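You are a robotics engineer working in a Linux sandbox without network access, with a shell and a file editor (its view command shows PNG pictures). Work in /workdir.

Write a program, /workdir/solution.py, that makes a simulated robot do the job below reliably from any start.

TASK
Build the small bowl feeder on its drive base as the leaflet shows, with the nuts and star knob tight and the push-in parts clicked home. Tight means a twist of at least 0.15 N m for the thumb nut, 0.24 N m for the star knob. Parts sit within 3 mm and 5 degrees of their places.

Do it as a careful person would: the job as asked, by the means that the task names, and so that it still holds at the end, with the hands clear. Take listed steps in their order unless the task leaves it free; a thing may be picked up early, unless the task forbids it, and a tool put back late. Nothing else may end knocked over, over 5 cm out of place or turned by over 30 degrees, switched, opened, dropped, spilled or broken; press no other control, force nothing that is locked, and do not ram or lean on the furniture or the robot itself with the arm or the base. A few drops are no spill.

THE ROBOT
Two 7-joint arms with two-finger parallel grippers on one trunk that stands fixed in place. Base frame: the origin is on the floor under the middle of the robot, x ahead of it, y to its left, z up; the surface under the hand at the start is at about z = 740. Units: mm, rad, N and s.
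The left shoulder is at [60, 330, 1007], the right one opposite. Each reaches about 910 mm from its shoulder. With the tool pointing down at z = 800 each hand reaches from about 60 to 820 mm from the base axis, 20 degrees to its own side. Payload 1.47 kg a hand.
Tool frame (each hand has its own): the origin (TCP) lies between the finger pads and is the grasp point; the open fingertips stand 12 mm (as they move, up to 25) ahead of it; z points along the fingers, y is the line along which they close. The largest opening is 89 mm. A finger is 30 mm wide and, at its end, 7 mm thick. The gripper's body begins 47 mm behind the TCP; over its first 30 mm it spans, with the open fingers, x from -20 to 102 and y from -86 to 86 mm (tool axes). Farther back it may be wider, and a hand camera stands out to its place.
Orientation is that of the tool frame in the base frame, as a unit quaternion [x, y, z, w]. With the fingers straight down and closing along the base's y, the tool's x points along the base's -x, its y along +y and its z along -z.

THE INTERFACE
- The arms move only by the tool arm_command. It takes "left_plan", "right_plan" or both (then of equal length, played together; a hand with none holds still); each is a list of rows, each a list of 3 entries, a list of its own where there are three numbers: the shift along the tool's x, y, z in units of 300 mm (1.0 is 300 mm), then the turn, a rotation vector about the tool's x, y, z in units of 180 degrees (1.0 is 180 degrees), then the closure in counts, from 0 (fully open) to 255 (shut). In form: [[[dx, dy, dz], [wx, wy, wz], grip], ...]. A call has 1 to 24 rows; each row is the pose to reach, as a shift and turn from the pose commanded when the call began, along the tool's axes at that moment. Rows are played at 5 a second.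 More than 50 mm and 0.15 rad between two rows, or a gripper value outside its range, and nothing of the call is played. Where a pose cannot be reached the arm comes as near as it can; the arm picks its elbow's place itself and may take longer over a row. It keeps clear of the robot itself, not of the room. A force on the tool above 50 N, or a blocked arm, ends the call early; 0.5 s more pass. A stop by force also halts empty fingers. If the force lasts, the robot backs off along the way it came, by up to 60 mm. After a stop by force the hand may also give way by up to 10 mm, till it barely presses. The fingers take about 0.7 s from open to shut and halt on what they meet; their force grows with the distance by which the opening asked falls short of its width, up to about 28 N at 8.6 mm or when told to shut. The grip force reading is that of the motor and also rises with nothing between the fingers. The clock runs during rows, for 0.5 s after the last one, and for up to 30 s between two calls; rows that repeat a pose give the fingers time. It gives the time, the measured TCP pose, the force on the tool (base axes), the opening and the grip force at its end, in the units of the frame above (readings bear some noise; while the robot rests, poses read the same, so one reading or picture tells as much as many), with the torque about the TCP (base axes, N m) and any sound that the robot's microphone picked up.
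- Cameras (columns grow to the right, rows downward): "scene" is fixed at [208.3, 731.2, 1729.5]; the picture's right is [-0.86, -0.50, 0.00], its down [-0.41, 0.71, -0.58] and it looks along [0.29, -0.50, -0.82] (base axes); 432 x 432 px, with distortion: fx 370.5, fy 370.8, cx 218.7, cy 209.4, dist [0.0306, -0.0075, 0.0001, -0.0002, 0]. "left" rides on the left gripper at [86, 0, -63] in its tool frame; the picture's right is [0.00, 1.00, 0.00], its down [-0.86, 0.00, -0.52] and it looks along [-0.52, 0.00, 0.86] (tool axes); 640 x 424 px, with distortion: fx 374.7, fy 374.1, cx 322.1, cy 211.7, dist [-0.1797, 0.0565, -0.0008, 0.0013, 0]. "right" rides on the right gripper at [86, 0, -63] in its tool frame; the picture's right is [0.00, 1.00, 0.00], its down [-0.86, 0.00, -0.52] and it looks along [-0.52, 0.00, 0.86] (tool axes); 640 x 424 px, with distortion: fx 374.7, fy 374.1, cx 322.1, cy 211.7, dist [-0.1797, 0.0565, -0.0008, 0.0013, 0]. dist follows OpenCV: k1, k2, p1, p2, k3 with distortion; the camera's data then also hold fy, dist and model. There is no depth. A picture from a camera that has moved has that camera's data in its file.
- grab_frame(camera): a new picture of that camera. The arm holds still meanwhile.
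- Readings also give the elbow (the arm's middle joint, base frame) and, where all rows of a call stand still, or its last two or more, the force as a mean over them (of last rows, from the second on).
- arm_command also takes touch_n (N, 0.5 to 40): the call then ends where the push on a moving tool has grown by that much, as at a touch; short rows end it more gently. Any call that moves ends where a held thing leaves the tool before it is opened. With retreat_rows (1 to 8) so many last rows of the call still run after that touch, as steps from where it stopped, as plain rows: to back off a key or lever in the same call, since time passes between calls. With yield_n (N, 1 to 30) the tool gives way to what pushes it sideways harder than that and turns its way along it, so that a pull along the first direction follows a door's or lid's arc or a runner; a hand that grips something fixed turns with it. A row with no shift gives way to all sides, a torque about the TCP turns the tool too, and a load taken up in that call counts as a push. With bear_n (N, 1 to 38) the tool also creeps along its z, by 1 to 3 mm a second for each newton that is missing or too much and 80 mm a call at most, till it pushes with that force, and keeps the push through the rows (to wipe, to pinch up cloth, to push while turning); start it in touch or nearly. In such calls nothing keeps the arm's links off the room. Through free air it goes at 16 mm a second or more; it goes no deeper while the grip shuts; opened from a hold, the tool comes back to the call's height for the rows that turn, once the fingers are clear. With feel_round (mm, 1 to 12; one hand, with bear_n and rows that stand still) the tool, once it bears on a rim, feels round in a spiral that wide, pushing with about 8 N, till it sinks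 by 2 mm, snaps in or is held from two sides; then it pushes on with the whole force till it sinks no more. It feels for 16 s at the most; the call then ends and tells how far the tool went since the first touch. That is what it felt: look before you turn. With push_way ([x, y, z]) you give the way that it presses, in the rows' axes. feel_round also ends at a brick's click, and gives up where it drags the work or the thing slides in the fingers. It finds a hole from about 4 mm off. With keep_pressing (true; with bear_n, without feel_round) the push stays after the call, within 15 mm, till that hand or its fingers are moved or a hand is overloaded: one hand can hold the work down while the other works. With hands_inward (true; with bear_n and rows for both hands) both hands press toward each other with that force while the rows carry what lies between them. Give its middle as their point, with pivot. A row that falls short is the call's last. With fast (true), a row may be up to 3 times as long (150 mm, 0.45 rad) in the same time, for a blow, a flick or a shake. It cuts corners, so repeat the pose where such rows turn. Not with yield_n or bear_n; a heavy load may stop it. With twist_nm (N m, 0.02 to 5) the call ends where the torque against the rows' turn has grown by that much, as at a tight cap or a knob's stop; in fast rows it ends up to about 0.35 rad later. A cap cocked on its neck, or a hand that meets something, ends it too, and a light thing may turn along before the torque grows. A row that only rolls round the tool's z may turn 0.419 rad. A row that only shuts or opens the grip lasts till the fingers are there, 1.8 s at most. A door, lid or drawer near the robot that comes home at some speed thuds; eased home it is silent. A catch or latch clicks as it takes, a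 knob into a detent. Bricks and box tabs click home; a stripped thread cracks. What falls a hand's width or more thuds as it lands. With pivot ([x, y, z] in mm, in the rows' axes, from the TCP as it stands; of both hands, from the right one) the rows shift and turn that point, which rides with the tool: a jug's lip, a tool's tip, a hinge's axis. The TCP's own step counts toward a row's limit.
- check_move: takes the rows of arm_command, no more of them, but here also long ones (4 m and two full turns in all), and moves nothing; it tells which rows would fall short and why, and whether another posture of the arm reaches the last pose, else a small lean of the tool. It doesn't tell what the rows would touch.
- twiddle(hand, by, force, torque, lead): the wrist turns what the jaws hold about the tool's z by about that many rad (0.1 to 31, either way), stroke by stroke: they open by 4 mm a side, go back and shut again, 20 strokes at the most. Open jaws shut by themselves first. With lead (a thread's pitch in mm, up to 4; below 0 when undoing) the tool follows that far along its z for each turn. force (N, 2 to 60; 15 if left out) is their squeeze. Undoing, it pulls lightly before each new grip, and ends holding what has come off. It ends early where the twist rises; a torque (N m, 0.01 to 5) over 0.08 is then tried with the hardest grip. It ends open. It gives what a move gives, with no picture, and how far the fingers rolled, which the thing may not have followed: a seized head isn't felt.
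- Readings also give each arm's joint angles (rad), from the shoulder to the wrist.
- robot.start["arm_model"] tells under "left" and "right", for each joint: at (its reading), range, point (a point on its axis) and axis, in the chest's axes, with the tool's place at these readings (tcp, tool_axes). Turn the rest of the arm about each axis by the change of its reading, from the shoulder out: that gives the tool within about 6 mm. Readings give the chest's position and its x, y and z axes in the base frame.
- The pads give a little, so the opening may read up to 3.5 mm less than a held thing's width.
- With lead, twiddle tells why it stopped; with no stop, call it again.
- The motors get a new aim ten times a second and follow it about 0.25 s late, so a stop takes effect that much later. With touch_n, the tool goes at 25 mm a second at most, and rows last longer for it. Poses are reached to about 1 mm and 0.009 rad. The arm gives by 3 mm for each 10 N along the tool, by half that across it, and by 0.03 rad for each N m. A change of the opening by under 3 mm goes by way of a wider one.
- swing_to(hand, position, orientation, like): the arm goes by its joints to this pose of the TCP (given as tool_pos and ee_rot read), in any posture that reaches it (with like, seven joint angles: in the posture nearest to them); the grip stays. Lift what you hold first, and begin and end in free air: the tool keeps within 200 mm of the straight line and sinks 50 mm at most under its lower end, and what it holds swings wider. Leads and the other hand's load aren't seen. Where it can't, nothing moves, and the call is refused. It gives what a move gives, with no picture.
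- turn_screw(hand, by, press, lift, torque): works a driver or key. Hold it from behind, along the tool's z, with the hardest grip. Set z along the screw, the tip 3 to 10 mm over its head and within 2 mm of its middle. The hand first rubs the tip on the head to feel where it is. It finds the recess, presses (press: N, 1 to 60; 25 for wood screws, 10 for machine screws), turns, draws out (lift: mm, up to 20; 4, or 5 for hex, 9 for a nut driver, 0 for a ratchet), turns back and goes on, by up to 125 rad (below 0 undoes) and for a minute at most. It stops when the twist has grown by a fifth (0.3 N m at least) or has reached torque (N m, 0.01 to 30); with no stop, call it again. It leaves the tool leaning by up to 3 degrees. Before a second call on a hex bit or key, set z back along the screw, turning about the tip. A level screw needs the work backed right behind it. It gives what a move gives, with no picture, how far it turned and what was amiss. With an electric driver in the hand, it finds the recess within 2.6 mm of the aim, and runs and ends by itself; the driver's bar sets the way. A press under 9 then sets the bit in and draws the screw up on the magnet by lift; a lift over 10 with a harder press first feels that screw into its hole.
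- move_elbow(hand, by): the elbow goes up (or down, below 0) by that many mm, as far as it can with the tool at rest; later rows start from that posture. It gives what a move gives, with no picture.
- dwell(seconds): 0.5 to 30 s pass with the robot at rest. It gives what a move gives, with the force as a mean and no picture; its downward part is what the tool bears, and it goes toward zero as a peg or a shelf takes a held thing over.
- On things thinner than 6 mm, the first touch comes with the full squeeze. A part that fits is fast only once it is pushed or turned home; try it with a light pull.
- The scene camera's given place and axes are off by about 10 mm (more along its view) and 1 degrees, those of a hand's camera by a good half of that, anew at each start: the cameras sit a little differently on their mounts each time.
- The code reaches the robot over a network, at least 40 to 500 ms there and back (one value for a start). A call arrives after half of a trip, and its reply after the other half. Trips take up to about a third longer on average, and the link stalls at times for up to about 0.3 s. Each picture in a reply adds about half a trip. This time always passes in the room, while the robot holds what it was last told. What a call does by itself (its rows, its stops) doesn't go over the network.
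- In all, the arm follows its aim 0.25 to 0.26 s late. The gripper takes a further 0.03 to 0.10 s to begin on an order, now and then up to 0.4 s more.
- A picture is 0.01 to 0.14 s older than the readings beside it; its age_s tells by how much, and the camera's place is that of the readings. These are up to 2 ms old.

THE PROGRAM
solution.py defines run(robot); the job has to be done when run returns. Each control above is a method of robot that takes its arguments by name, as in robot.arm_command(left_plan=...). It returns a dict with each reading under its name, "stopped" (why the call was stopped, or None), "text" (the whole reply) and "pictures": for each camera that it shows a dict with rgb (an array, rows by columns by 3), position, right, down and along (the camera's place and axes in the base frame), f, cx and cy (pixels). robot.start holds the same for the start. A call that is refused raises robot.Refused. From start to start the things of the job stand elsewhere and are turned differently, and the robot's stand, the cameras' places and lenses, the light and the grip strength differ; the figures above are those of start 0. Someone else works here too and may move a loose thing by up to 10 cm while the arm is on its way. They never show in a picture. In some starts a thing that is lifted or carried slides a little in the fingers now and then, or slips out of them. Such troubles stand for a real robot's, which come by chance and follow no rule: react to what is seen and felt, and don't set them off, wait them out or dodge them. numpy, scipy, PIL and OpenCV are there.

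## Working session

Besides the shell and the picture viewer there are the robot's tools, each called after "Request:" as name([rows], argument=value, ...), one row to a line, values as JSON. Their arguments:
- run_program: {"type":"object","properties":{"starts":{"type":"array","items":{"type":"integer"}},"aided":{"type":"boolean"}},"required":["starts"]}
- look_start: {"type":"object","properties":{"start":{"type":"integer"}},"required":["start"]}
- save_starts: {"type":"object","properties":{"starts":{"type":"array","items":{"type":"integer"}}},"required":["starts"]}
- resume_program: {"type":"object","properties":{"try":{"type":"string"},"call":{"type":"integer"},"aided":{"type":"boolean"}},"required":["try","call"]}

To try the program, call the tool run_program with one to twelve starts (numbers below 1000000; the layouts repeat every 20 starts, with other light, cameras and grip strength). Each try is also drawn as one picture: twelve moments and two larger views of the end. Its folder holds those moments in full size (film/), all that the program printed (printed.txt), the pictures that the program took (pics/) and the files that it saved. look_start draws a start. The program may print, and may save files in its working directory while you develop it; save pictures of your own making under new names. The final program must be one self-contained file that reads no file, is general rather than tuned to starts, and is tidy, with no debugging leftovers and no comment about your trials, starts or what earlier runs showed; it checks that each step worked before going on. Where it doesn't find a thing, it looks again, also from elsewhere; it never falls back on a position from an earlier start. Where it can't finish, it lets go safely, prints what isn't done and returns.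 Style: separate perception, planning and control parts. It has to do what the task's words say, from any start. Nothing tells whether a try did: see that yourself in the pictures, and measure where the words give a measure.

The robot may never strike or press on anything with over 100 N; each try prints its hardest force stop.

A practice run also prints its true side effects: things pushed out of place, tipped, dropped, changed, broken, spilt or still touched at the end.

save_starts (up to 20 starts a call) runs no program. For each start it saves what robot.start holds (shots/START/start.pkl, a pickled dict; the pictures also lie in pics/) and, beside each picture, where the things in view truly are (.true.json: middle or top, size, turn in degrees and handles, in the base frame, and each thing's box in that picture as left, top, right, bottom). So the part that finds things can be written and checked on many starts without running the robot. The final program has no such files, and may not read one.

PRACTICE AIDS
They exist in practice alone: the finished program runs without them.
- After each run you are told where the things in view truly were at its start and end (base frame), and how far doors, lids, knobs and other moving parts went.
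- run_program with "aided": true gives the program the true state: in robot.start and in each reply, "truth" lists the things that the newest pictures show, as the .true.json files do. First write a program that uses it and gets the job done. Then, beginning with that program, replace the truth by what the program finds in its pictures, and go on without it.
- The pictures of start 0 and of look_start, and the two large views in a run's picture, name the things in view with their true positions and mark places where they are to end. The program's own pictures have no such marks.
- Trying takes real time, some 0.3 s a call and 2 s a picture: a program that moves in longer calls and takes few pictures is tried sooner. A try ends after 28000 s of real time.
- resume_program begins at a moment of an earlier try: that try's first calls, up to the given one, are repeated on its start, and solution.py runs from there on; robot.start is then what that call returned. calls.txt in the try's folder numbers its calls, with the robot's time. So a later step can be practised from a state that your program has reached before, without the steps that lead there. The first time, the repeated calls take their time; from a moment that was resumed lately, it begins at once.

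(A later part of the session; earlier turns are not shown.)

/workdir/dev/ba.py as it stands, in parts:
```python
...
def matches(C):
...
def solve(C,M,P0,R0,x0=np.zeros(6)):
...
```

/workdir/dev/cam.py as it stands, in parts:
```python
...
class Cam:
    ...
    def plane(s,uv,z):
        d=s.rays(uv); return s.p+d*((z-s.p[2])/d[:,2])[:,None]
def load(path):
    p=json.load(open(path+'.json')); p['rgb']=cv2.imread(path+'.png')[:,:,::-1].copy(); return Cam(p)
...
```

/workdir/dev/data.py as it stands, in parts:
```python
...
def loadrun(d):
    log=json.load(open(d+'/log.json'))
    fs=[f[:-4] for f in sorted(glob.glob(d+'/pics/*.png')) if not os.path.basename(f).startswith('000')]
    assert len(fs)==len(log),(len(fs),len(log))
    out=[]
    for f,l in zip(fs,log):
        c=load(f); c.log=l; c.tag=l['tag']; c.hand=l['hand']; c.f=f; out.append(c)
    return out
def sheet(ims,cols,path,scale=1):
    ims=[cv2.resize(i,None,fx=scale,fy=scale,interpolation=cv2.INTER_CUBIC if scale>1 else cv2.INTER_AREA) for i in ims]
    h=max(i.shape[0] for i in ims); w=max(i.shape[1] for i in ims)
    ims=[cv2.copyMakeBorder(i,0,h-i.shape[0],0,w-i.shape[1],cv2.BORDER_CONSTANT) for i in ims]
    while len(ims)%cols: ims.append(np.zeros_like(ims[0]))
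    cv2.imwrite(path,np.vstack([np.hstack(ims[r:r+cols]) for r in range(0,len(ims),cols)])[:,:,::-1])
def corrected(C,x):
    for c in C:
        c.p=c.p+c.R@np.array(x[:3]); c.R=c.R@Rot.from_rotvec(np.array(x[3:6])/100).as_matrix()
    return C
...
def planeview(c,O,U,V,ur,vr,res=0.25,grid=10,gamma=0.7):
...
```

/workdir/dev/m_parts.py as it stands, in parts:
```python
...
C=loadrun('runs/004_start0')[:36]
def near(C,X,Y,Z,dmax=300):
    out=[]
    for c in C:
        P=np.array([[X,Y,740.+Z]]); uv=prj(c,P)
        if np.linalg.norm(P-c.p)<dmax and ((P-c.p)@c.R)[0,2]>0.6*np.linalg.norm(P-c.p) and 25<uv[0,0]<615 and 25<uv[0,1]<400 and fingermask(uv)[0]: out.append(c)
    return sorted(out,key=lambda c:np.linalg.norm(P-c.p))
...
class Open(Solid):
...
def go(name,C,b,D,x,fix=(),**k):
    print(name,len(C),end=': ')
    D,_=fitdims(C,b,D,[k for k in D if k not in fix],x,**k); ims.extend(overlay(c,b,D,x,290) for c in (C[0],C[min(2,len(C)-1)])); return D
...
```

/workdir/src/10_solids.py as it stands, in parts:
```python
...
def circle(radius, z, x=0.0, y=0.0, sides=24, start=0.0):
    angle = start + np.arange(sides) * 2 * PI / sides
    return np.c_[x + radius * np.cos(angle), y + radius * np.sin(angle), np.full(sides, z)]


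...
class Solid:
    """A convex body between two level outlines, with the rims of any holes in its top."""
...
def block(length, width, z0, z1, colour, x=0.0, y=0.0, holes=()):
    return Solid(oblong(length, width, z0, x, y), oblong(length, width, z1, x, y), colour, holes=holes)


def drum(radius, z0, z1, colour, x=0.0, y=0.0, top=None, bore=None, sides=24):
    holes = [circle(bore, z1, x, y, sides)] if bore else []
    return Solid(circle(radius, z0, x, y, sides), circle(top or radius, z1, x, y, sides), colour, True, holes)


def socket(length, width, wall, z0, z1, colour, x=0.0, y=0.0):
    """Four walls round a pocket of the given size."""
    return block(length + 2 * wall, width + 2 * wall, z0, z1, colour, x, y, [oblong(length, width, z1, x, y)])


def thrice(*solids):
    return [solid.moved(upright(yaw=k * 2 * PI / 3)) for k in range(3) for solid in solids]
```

View /workdir/v/a.png

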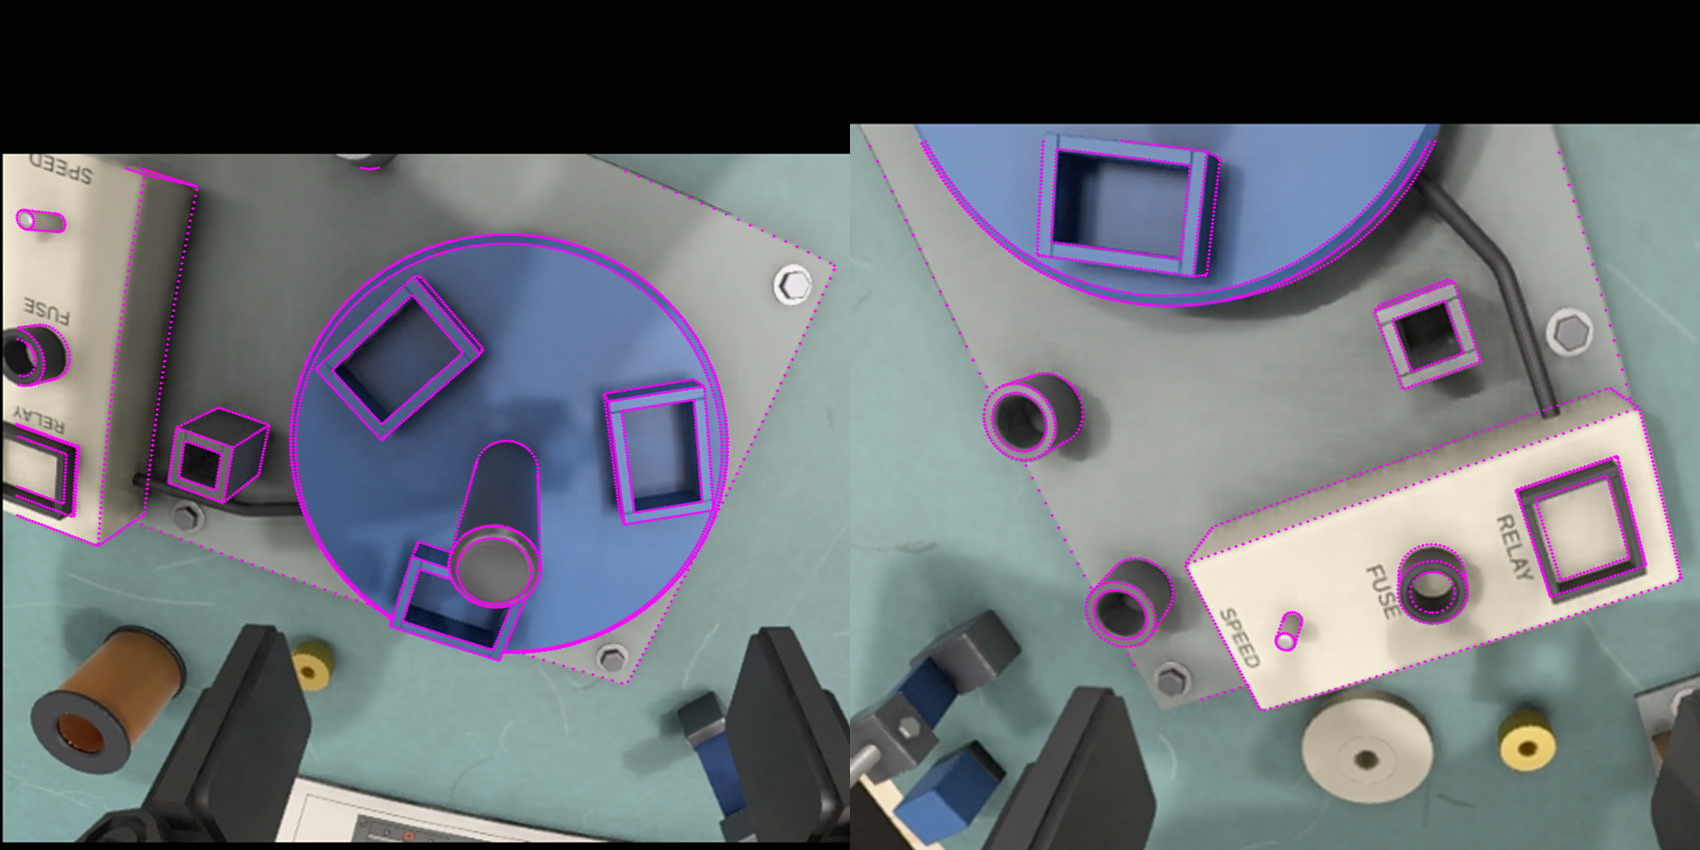

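```bash
cd /workdir; cat > dev/t.py <<'EOF'
from m_parts import *
C2=corrected(loadrun('runs/004_start0')[:36],x4)
a=np.radians(-74.8); U=np.array([np.cos(a),np.sin(a),0]); V=np.array([-U[1],U[0],0])
O=np.array([338.7,342.5,740])
ims=[planeview(C2[22],O+V*(-11 if (C2[22].p-O)@V<0 else 11),U,(0,0,-1),(-30,35),(-105,5),0.18,5)]
ims.append(planeview(C2[30],(321.2,163.2,748),(1,0,0),(0,1,0),(-68,68),(-68,68),0.22))
p=tri([(C2[31],(200+(647-432)/1.8,90+(1055-864)/1.8)),(C2[33],(200+(1076-864)/1.8,90+(1061-864)/1.8)),(C2[35],(200+(1503-1296)/1.8,90+(1090-864)/1.8))]); print(p)
a=np.radians(133); U=np.array([np.cos(a),np.sin(a),0]); V=np.array([-U[1],U[0],0])
ims.append(planeview(C2[35],(p[0],p[1],790),U,V,(-95,95),(-95,95),0.3))
cv2.imwrite('v/a.png',np.hstack([cv2.copyMakeBorder(i,0,640-i.shape[0],0,0,0) for i in ims])[:,:,::-1])
sheet([C[i].rgb[20:404,110:530] for i in (31,32,33,34)],4,'v/b.png')
EOF
python3 dev/t.py
```

```text
[523.38 535.38 748.56]
```

View /workdir/v/a.png

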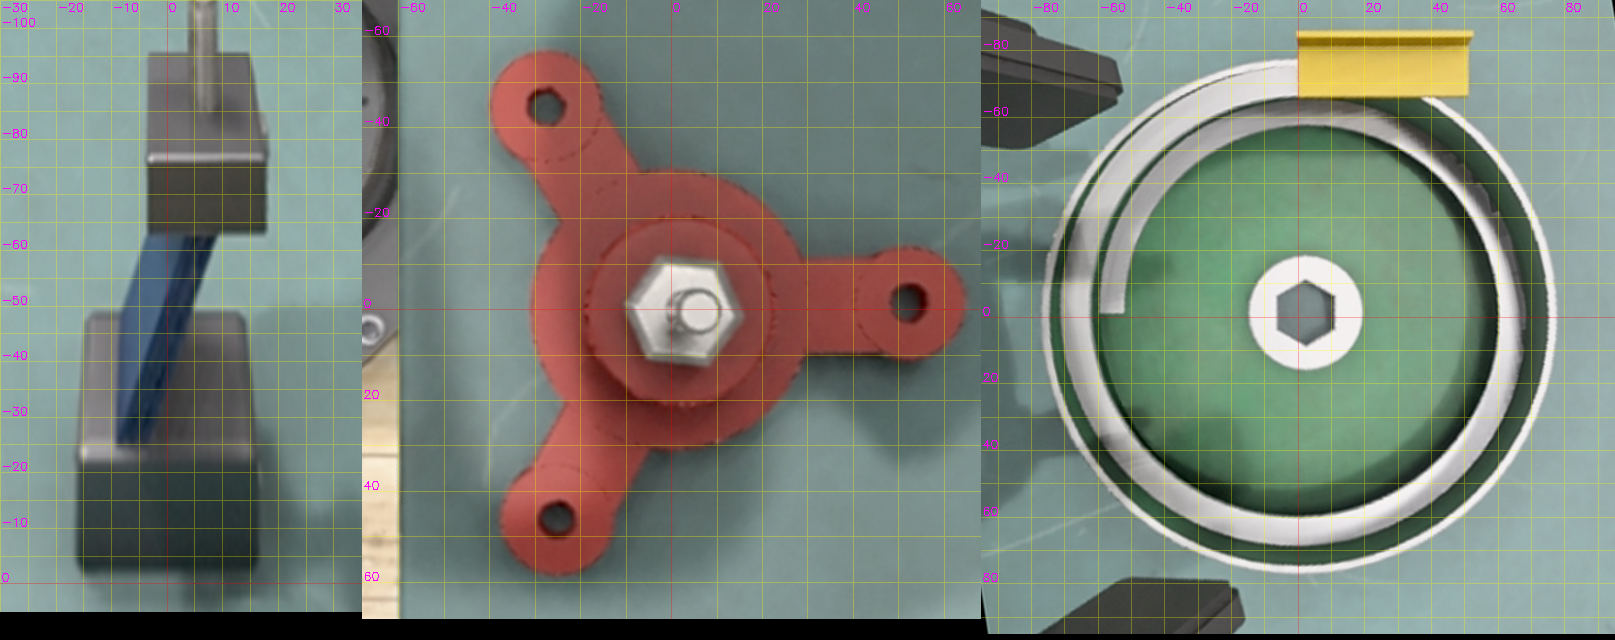

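View /workdir/v/b.png

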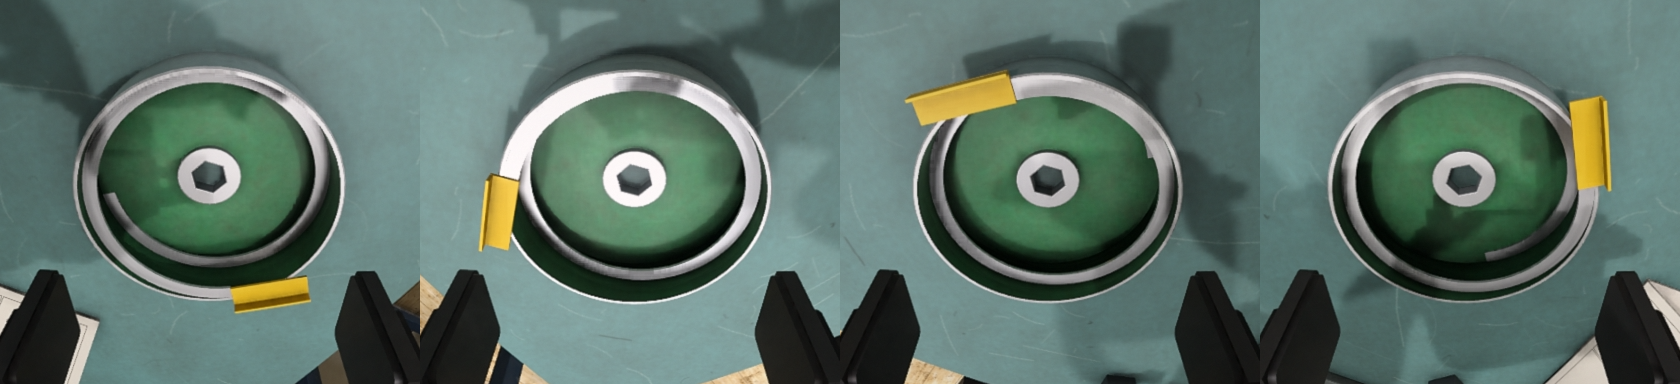

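```bash
cd /workdir; cat > dev/t.py <<'EOF'
from m_parts import *
go('spring',C[22:27],spring,dict(X=338.7,Y=342.5,yaw=-75,fl=33,fw=21.5,fh=22,lt=5,lw=19.5,l0=-6.5,l1=6.5,t0=62.5,t1=76,tl=22,tw=22,tx=7,sr=3,sh=97),x4,sigs=(2,2,1,1,1))
def plate(D):
    g=D.get
    return [drum(g('r'),0,g('h'),'r',sides=32),*thrice(block(g('R')-27,g('aw'),0,g('h'),'r',(g('R')+27)/2),drum(g('er'),0,g('h'),'r',g('R'),bore=g('eb'))),
      drum(g('hr'),g('h'),g('hh'),'r'),Solid(circle(g('xr'),g('hh'),sides=6,start=np.radians(g('xa'))),circle(g('xr'),g('xh'),sides=6,start=np.radians(g('xa'))),'g'),drum(g('sr'),g('xh'),g('sh'),'g')]
go('plate',C[27:31],plate,dict(X=321.2,Y=163.2,yaw=118.4,r=31,h=8,R=52.4,aw=20.7,er=12.4,eb=4,hr=18.8,hh=32,xr=11,xa=7.7,xh=41,sr=4,sh=67),x4,sigs=(2,1.5,1,1,1))
def bowl(D):
    g=D.get
    ring=Open(circle(g('r'),0,sides=64),circle(g('r'),g('h'),sides=64),'g',True,[circle(g('ri'),g('h'),sides=64)])
    return [ring,Open(circle(g('hr'),g('hh')-.01),circle(g('hr'),g('hh')),'w',True,[circle(g('xr'),g('hh'),sides=6,start=np.radians(g('xa')))]),
       block(g('cl'),g('cw'),g('c1')-2,g('c1'),'y',g('cx'),g('cy')),block(g('cl'),2,g('c1'),g('c2'),'y',g('cx'),g('cy')-g('cw')/2+1)]
for h in (44,): go('bowl',C[31:36],bowl,dict(X=523.4,Y=535.4,yaw=133,r=80,ri=77.5,h=h,hr=20,hh=8.5,xr=12,xa=30,cl=50,cw=18,c1=47,c2=54,cx=25,cy=-75),x4,sigs=(4,3,2,1.5,1,1,1))
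go('coil',near(C,709,15,30,400),coil,dict(X=709,Y=15,yaw=0,R=24,r=22,t=2.5,h=56,b=11.8),x4,['yaw'],sigs=(1,1,1))
C5=loadrun('runs/005_start9')
import ba
M=ba.matches(C5); x5,_,_=ba.solve(C5,M,np.array([c.p for c in C5]),np.array([c.R for c in C5]))
pickle.dump(x5,open('dev/x5.pkl','wb'))
def star(D):
    g=D.get
    def lobe(r,a,z):
        t=np.arange(36)*PI/18; q=r+a*np.cos(6*t); return np.c_[q*np.cos(t),q*np.sin(t),np.full(36,z)]
    return [drum(g('br'),0,g('h0'),'y'),Open(lobe(g('r0'),g('a0'),g('h0')),lobe(g('r'),g('a'),g('h1')),'d',True),Open(lobe(g('r'),g('a'),g('h1')),lobe(g('r2'),g('a2'),g('h')),'d',True),drum(g('r0')-2,g('h0')+.5,g('h')-.5,'d',top=g('r2')-2)][:3]
def switch(D):
    g=D.get
    return [block(g('l'),g('w'),0,g('h'),'g'),block(g('px')-g('l')/2,g('aw'),g('a0'),g('a1'),'w',(g('px')+g('l')/2)/2),block(g('pt'),g('pw'),g('p0'),g('p1'),'w',g('px'))]
def rail(D):
    g=D.get
    return [block(g('l'),g('w'),0,g('h'),'g',0,g('y'),holes=[circle(g('b'),g('h'),s*g('hx'),0) for s in(1,-1)]),block(g('l'),g('bw'),g('h'),g('bh'),'w',0,g('b1')),block(g('l'),g('bw'),g('h'),g('bh'),'w',0,g('b2')),
      socket(g('sl'),g('sw'),g('st'),g('h'),g('sh'),'g',g('sx'),g('sy'))]
def rack(D):
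    g=D.get
    return [block(g('pl'),g('pw'),0,g('ph'),'g'),block(g('l'),g('w'),g('ph'),g('h'),'w'),block(g('q'),g('q'),g('h'),g('qh'),'d',0,-60),*[s for y in(0,60) for s in (drum(g('r'),g('h'),g('rh'),'g',0,y),drum(g('pr'),g('rh'),g('H'),'g',0,y))]]
T=lambda t:[c for c in C5 if c.tag==t]
go('star',T('star knob'),star,dict(X=283,Y=-270,yaw=2,br=9,h0=11,r0=13,a0=1,r=17,a=1.2,h1=24,r2=14.5,a2=1,h=29),x5)
a=np.radians(-57)
go('switch',T('level switch'),switch,dict(X=414+26.5*np.cos(a),Y=-306+26.5*np.sin(a),yaw=123,l=28,w=28,h=44,px=66,aw=5,a0=36,a1=40,pt=2,pw=22,p0=2,p1=40),x5,sigs=(4,3,2,2,1,1))
for s in (1,):
  a=np.radians(162)
  go('rail',T('feed rail'),rail,dict(X=381+9*np.sin(a),Y=-489-9*np.cos(a),yaw=162,l=124,w=38,h=8,y=9,b=4.5,hx=35,bw=6,bh=16,b1=13,b2=25,sl=15,sw=13,st=2,sh=16,sx=0,sy=0),x5,sigs=(4,3,2,2,1,1))
go('rack',T('rack'),rack,dict(X=565,Y=-410,yaw=0,pl=40,pw=200,ph=4,l=36,w=160,h=26,q=14,qh=184,r=8,rh=168,pr=3.5,H=182),x5,sigs=(4,3,2,2,1,1))
go('knob',near(C5,*(C5[23].plane([[160+(1263-1020)/1.7*1.6,52+(690-680)/1.7*1.6]],758)[0][:2]),10),cyl,dict(zip('XY',C5[23].plane([[160+(1263-1020)/1.7*1.6,52+(690-680)/1.7*1.6]],758)[0][:2]),yaw=0,r=12,h=18),x5,['yaw'])
go('sensor',near(C5,460,-414,10,330),box,dict(X=460,Y=-414,yaw=113,l=15,w=12,h=30),x5)
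sheet(ims,6,'v/a.png')
EOF
rm v/a.png; python3 dev/t.py | sed 's/| x.*|/|/'
```

```text
spring 5: X=338.73  Y=342.46  yaw=-74.87  fl=33.07  fw=21.46  fh=22.01  lt=5.76  lw=18.98  l0=-6.65  l1=6.95  t0=62.54  t1=75.93  tl=21.58  tw=21.78  tx=7.16  sr=2.83  sh=96.25 | med res 0.31
plate 4: X=321.22  Y=163.20  yaw=118.46  r=30.92  h=7.90  R=52.40  aw=20.74  er=12.37  eb=4.07  hr=18.80  hh=31.92  xr=11.34  xa=7.10?  xh=39.78  sr=3.87  sh=65.73 | med res 0.28
bowl 5: X=523.46  Y=535.37  yaw=132.82  r=79.26  ri=76.97  h=45.02  hr=20.93  hh=9.79  xr=12.22  xa=30.00?  cl=51.95  cw=17.08  c1=47.42  c2=54.00  cx=25.92  cy=-75.59 | med res 0.21
coil 7: X=708.47  Y=14.84  R=24.03  r=21.77  t=1.94  h=55.29  b=11.87 | med res 0.31
x [-0.2  -1.35 -6.28 -0.05  1.28 -0.49] n 2365 med 0.2252242097036791 table 740.75
star 5: X=283.24  Y=-269.60  yaw=2.11?  br=8.66  h0=10.41?  r0=13.23  a0=0.99  r=17.24  a=0.91  h1=24.88  r2=14.94  a2=-1.19  h=29.87 | med res 0.25
switch 4: X=429.10  Y=-327.64  yaw=123.21  l=27.43  w=27.60  h=44.13  px=65.41  aw=5.77  a0=36.26  a1=39.64  pt=2.46  pw=22.13  p0=1.23?  p1=37.34 | med res 0.27
rail 4: X=384.11  Y=-481.07  yaw=162.24  l=123.66  w=37.87  h=8.47  y=7.10  b=4.77  hx=34.96  bw=6.80  bh=16.53  b1=10.56  b2=22.60  sl=17.34  sw=16.16?  st=-0.01  sh=14.39  sx=0.13  sy=-0.64? | med res 0.20
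rack 4: X=565.43  Y=-409.39  yaw=-0.05  pl=34.44?  pw=198.19?  ph=0.96  l=35.64  w=159.84  h=26.47  q=12.82  qh=184.28  r=7.96  rh=169.83  pr=3.84  H=181.63 | med res 0.25
knob 7: X=348.86  Y=-417.20  r=11.13  h=18.38 | med res 0.75
sensor 6: X=460.63  Y=-413.55  yaw=113.38?  l=15.07  w=11.06  h=30.37 | med res 0.28
```

View /workdir/v/a.png

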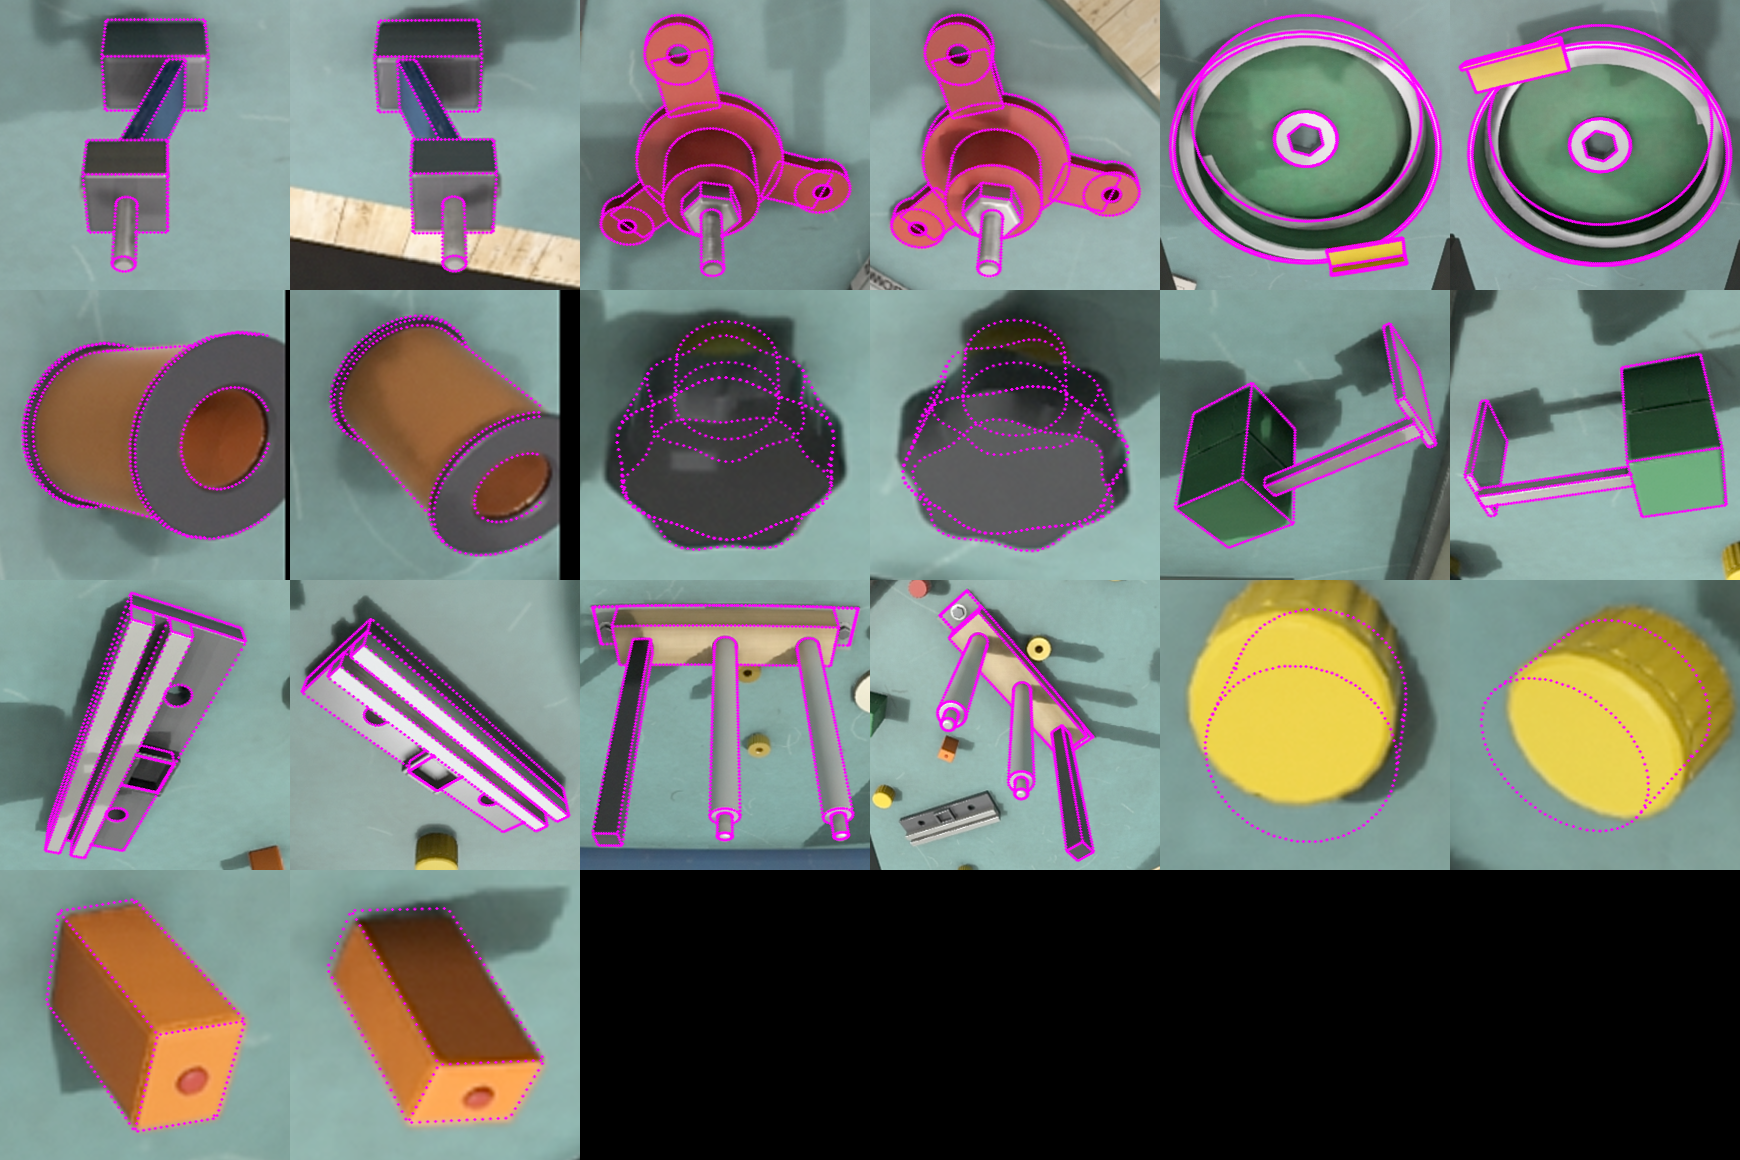

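```bash
cd /workdir; cat > dev/t2.py <<'EOF'
from m_parts import *
C5=loadrun('runs/005_start9'); x5=pickle.load(open('dev/x5.pkl','rb'))
T=lambda t:[c for c in C5 if c.tag==t]
def lobe(r,a,z):
    t=np.arange(36)*PI/18; q=r+a*np.cos(6*t); return np.c_[q*np.cos(t),q*np.sin(t),np.full(36,z)]
class Lob(Solid):
    def __init__(s,f,h,c):
        Solid.__init__(s,f,h,c,True); r=lambda a:np.hypot(a[:,0],a[:,1]).min(); s.core=drum(r(f),f[0,2],h[0,2],c,top=r(h))
    def hides(s,p,e): return s.core.hides(p,e)
def star(D):
    g=D.get
    return [drum(g('br'),0,g('h0'),'y'),Lob(lobe(g('r0'),g('a0'),g('h0')),lobe(g('r'),g('a'),g('h1')),'d'),Lob(lobe(g('r'),g('a'),g('h2')),lobe(g('r2'),g('a2'),g('h')),'d')]
go('star',T('star knob'),star,dict(X=283.2,Y=-269.6,yaw=32,br=9,h0=12,r0=13,a0=1,r=17,a=1.2,h1=21,h2=25,r2=15,a2=1,h=29.5),x5,sigs=(3,2,2,1,1))
def rail(D):
    g=D.get
    return [block(g('l'),g('w'),0,g('h'),'g',0,g('y'),holes=[circle(g('b'),g('h'),s*g('hx'),0) for s in(1,-1)]),block(g('l'),g('bw'),g('h'),g('bh'),'w',0,g('b1')),block(g('l'),g('bw'),g('h'),g('bh'),'w',0,g('b2')),
      socket(g('sl'),g('sw'),g('st'),g('h'),g('sh'),'g',g('sx'),g('sy'))]
go('rail',T('feed rail'),rail,dict(X=384.1,Y=-481.1,yaw=162.2,l=124,w=38,h=8.4,y=7,b=4.7,hx=35,bw=6.5,bh=16.4,b1=10.6,b2=22.6,sl=15.5,sw=12,st=2.5,sh=16,sx=0,sy=-1),x5,sigs=(2,1.5,1,1))
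go('knob',near(C5,349,-417,10),cyl,dict(X=345.5,Y=-416,yaw=0,r=12,h=17),x5,['yaw'],sigs=(5,4,3,2,1,1))
C5c=corrected(loadrun('runs/005_start9'),x5)
def red(c):
    r=c.rgb.astype(float); m=((r[...,0]>2*r[...,1])&(r[...,0]>2*r[...,2])&(r[...,0]>70)&(r[...,1]<1.3*r[...,2])).astype('u1'); n,l,s,ce=cv2.connectedComponentsWithStats(m)
    return [c.plane(q,758)[0] for q,a in zip(ce[1:],s[1:,4]) if 60<a<2500]
print([np.round(p[:2]).tolist() for c in C5c for p in red(c)])
C4c=corrected(loadrun('runs/004_start0')[:36],x4)
print([np.round(p[:2]).tolist() for c in C4c for p in red(c)])
def bowl(D):
    g=D.get
    ring=Open(circle(g('r0'),0,sides=64),circle(g('r'),g('h'),sides=64),'g',True,[circle(g('ri'),g('h'),sides=64)])
    return [ring]
go('bowl',C[31:36],bowl,dict(X=523.46,Y=535.37,yaw=132.8,r=79.3,ri=77,h=45,r0=71),x4,['X','Y','yaw'],sigs=(3,2,1.5,1,1,1))
P=[p for c in C5c for p in red(c)]; p=np.median(P,0)
go('fuse',near(C5,*p[:2],10,400),fuse,dict(X=p[0],Y=p[1],yaw=0,r0=5.5,h0=12,r=8,h=26),x5,['yaw'],sigs=(4,3,2,1,1))
sheet(ims,6,'v/a.png')
EOF
rm v/a.png; python3 dev/t2.py | sed 's/| x.*|/|/'
```

```text
star 5: X=283.22  Y=-269.63  yaw=32.01?  br=8.52  h0=16.28?  r0=16.52  a0=1.06  r=17.70  a=1.40  h1=18.10  h2=26.88  r2=14.93  a2=1.18  h=29.87 | med res 0.23
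rail 4: X=384.11  Y=-481.08  yaw=162.24  l=123.67  w=37.89  h=8.47  y=7.08  b=4.77  hx=34.95  bw=6.80  bh=16.53  b1=10.54  b2=22.59  sl=15.21  sw=12.47  st=2.57  sh=15.97  sx=0.13  sy=-1.38 | med res 0.21
knob 7: X=347.04  Y=-412.84  r=11.73  h=16.98 | med res 0.47
[[562.0, -280.0], [565.0, -285.0], [343.0, 272.0], [565.0, -289.0], [564.0, -288.0], [561.0, -285.0], [561.0, -285.0], [561.0, -284.0], [353.0, 269.0], [392.0, 311.0], [558.0, -293.0], [572.0, -281.0], [568.0, -279.0], [563.0, -283.0], [560.0, -271.0], [570.0, -270.0], [562.0, -278.0], [560.0, -281.0], [557.0, -280.0], [559.0, -279.0]]
[[361.0, 160.0], [315.0, -187.0], [353.0, 161.0], [368.0, 159.0], [348.0, 164.0], [304.0, 108.0], [336.0, 161.0], [314.0, -187.0], [317.0, -184.0], [317.0, -187.0], [316.0, -187.0], [387.0, 154.0], [383.0, 146.0], [314.0, -190.0], [317.0, -190.0], [357.0, 193.0], [333.0, 162.0]]
bowl 5: r=79.26  ri=76.96  h=45.03  r0=71.03 | med res 0.21
fuse 6: X=558.89  Y=-280.69  r0=5.21  h0=13.98  r=8.24  h=27.11 | med res 0.33
```

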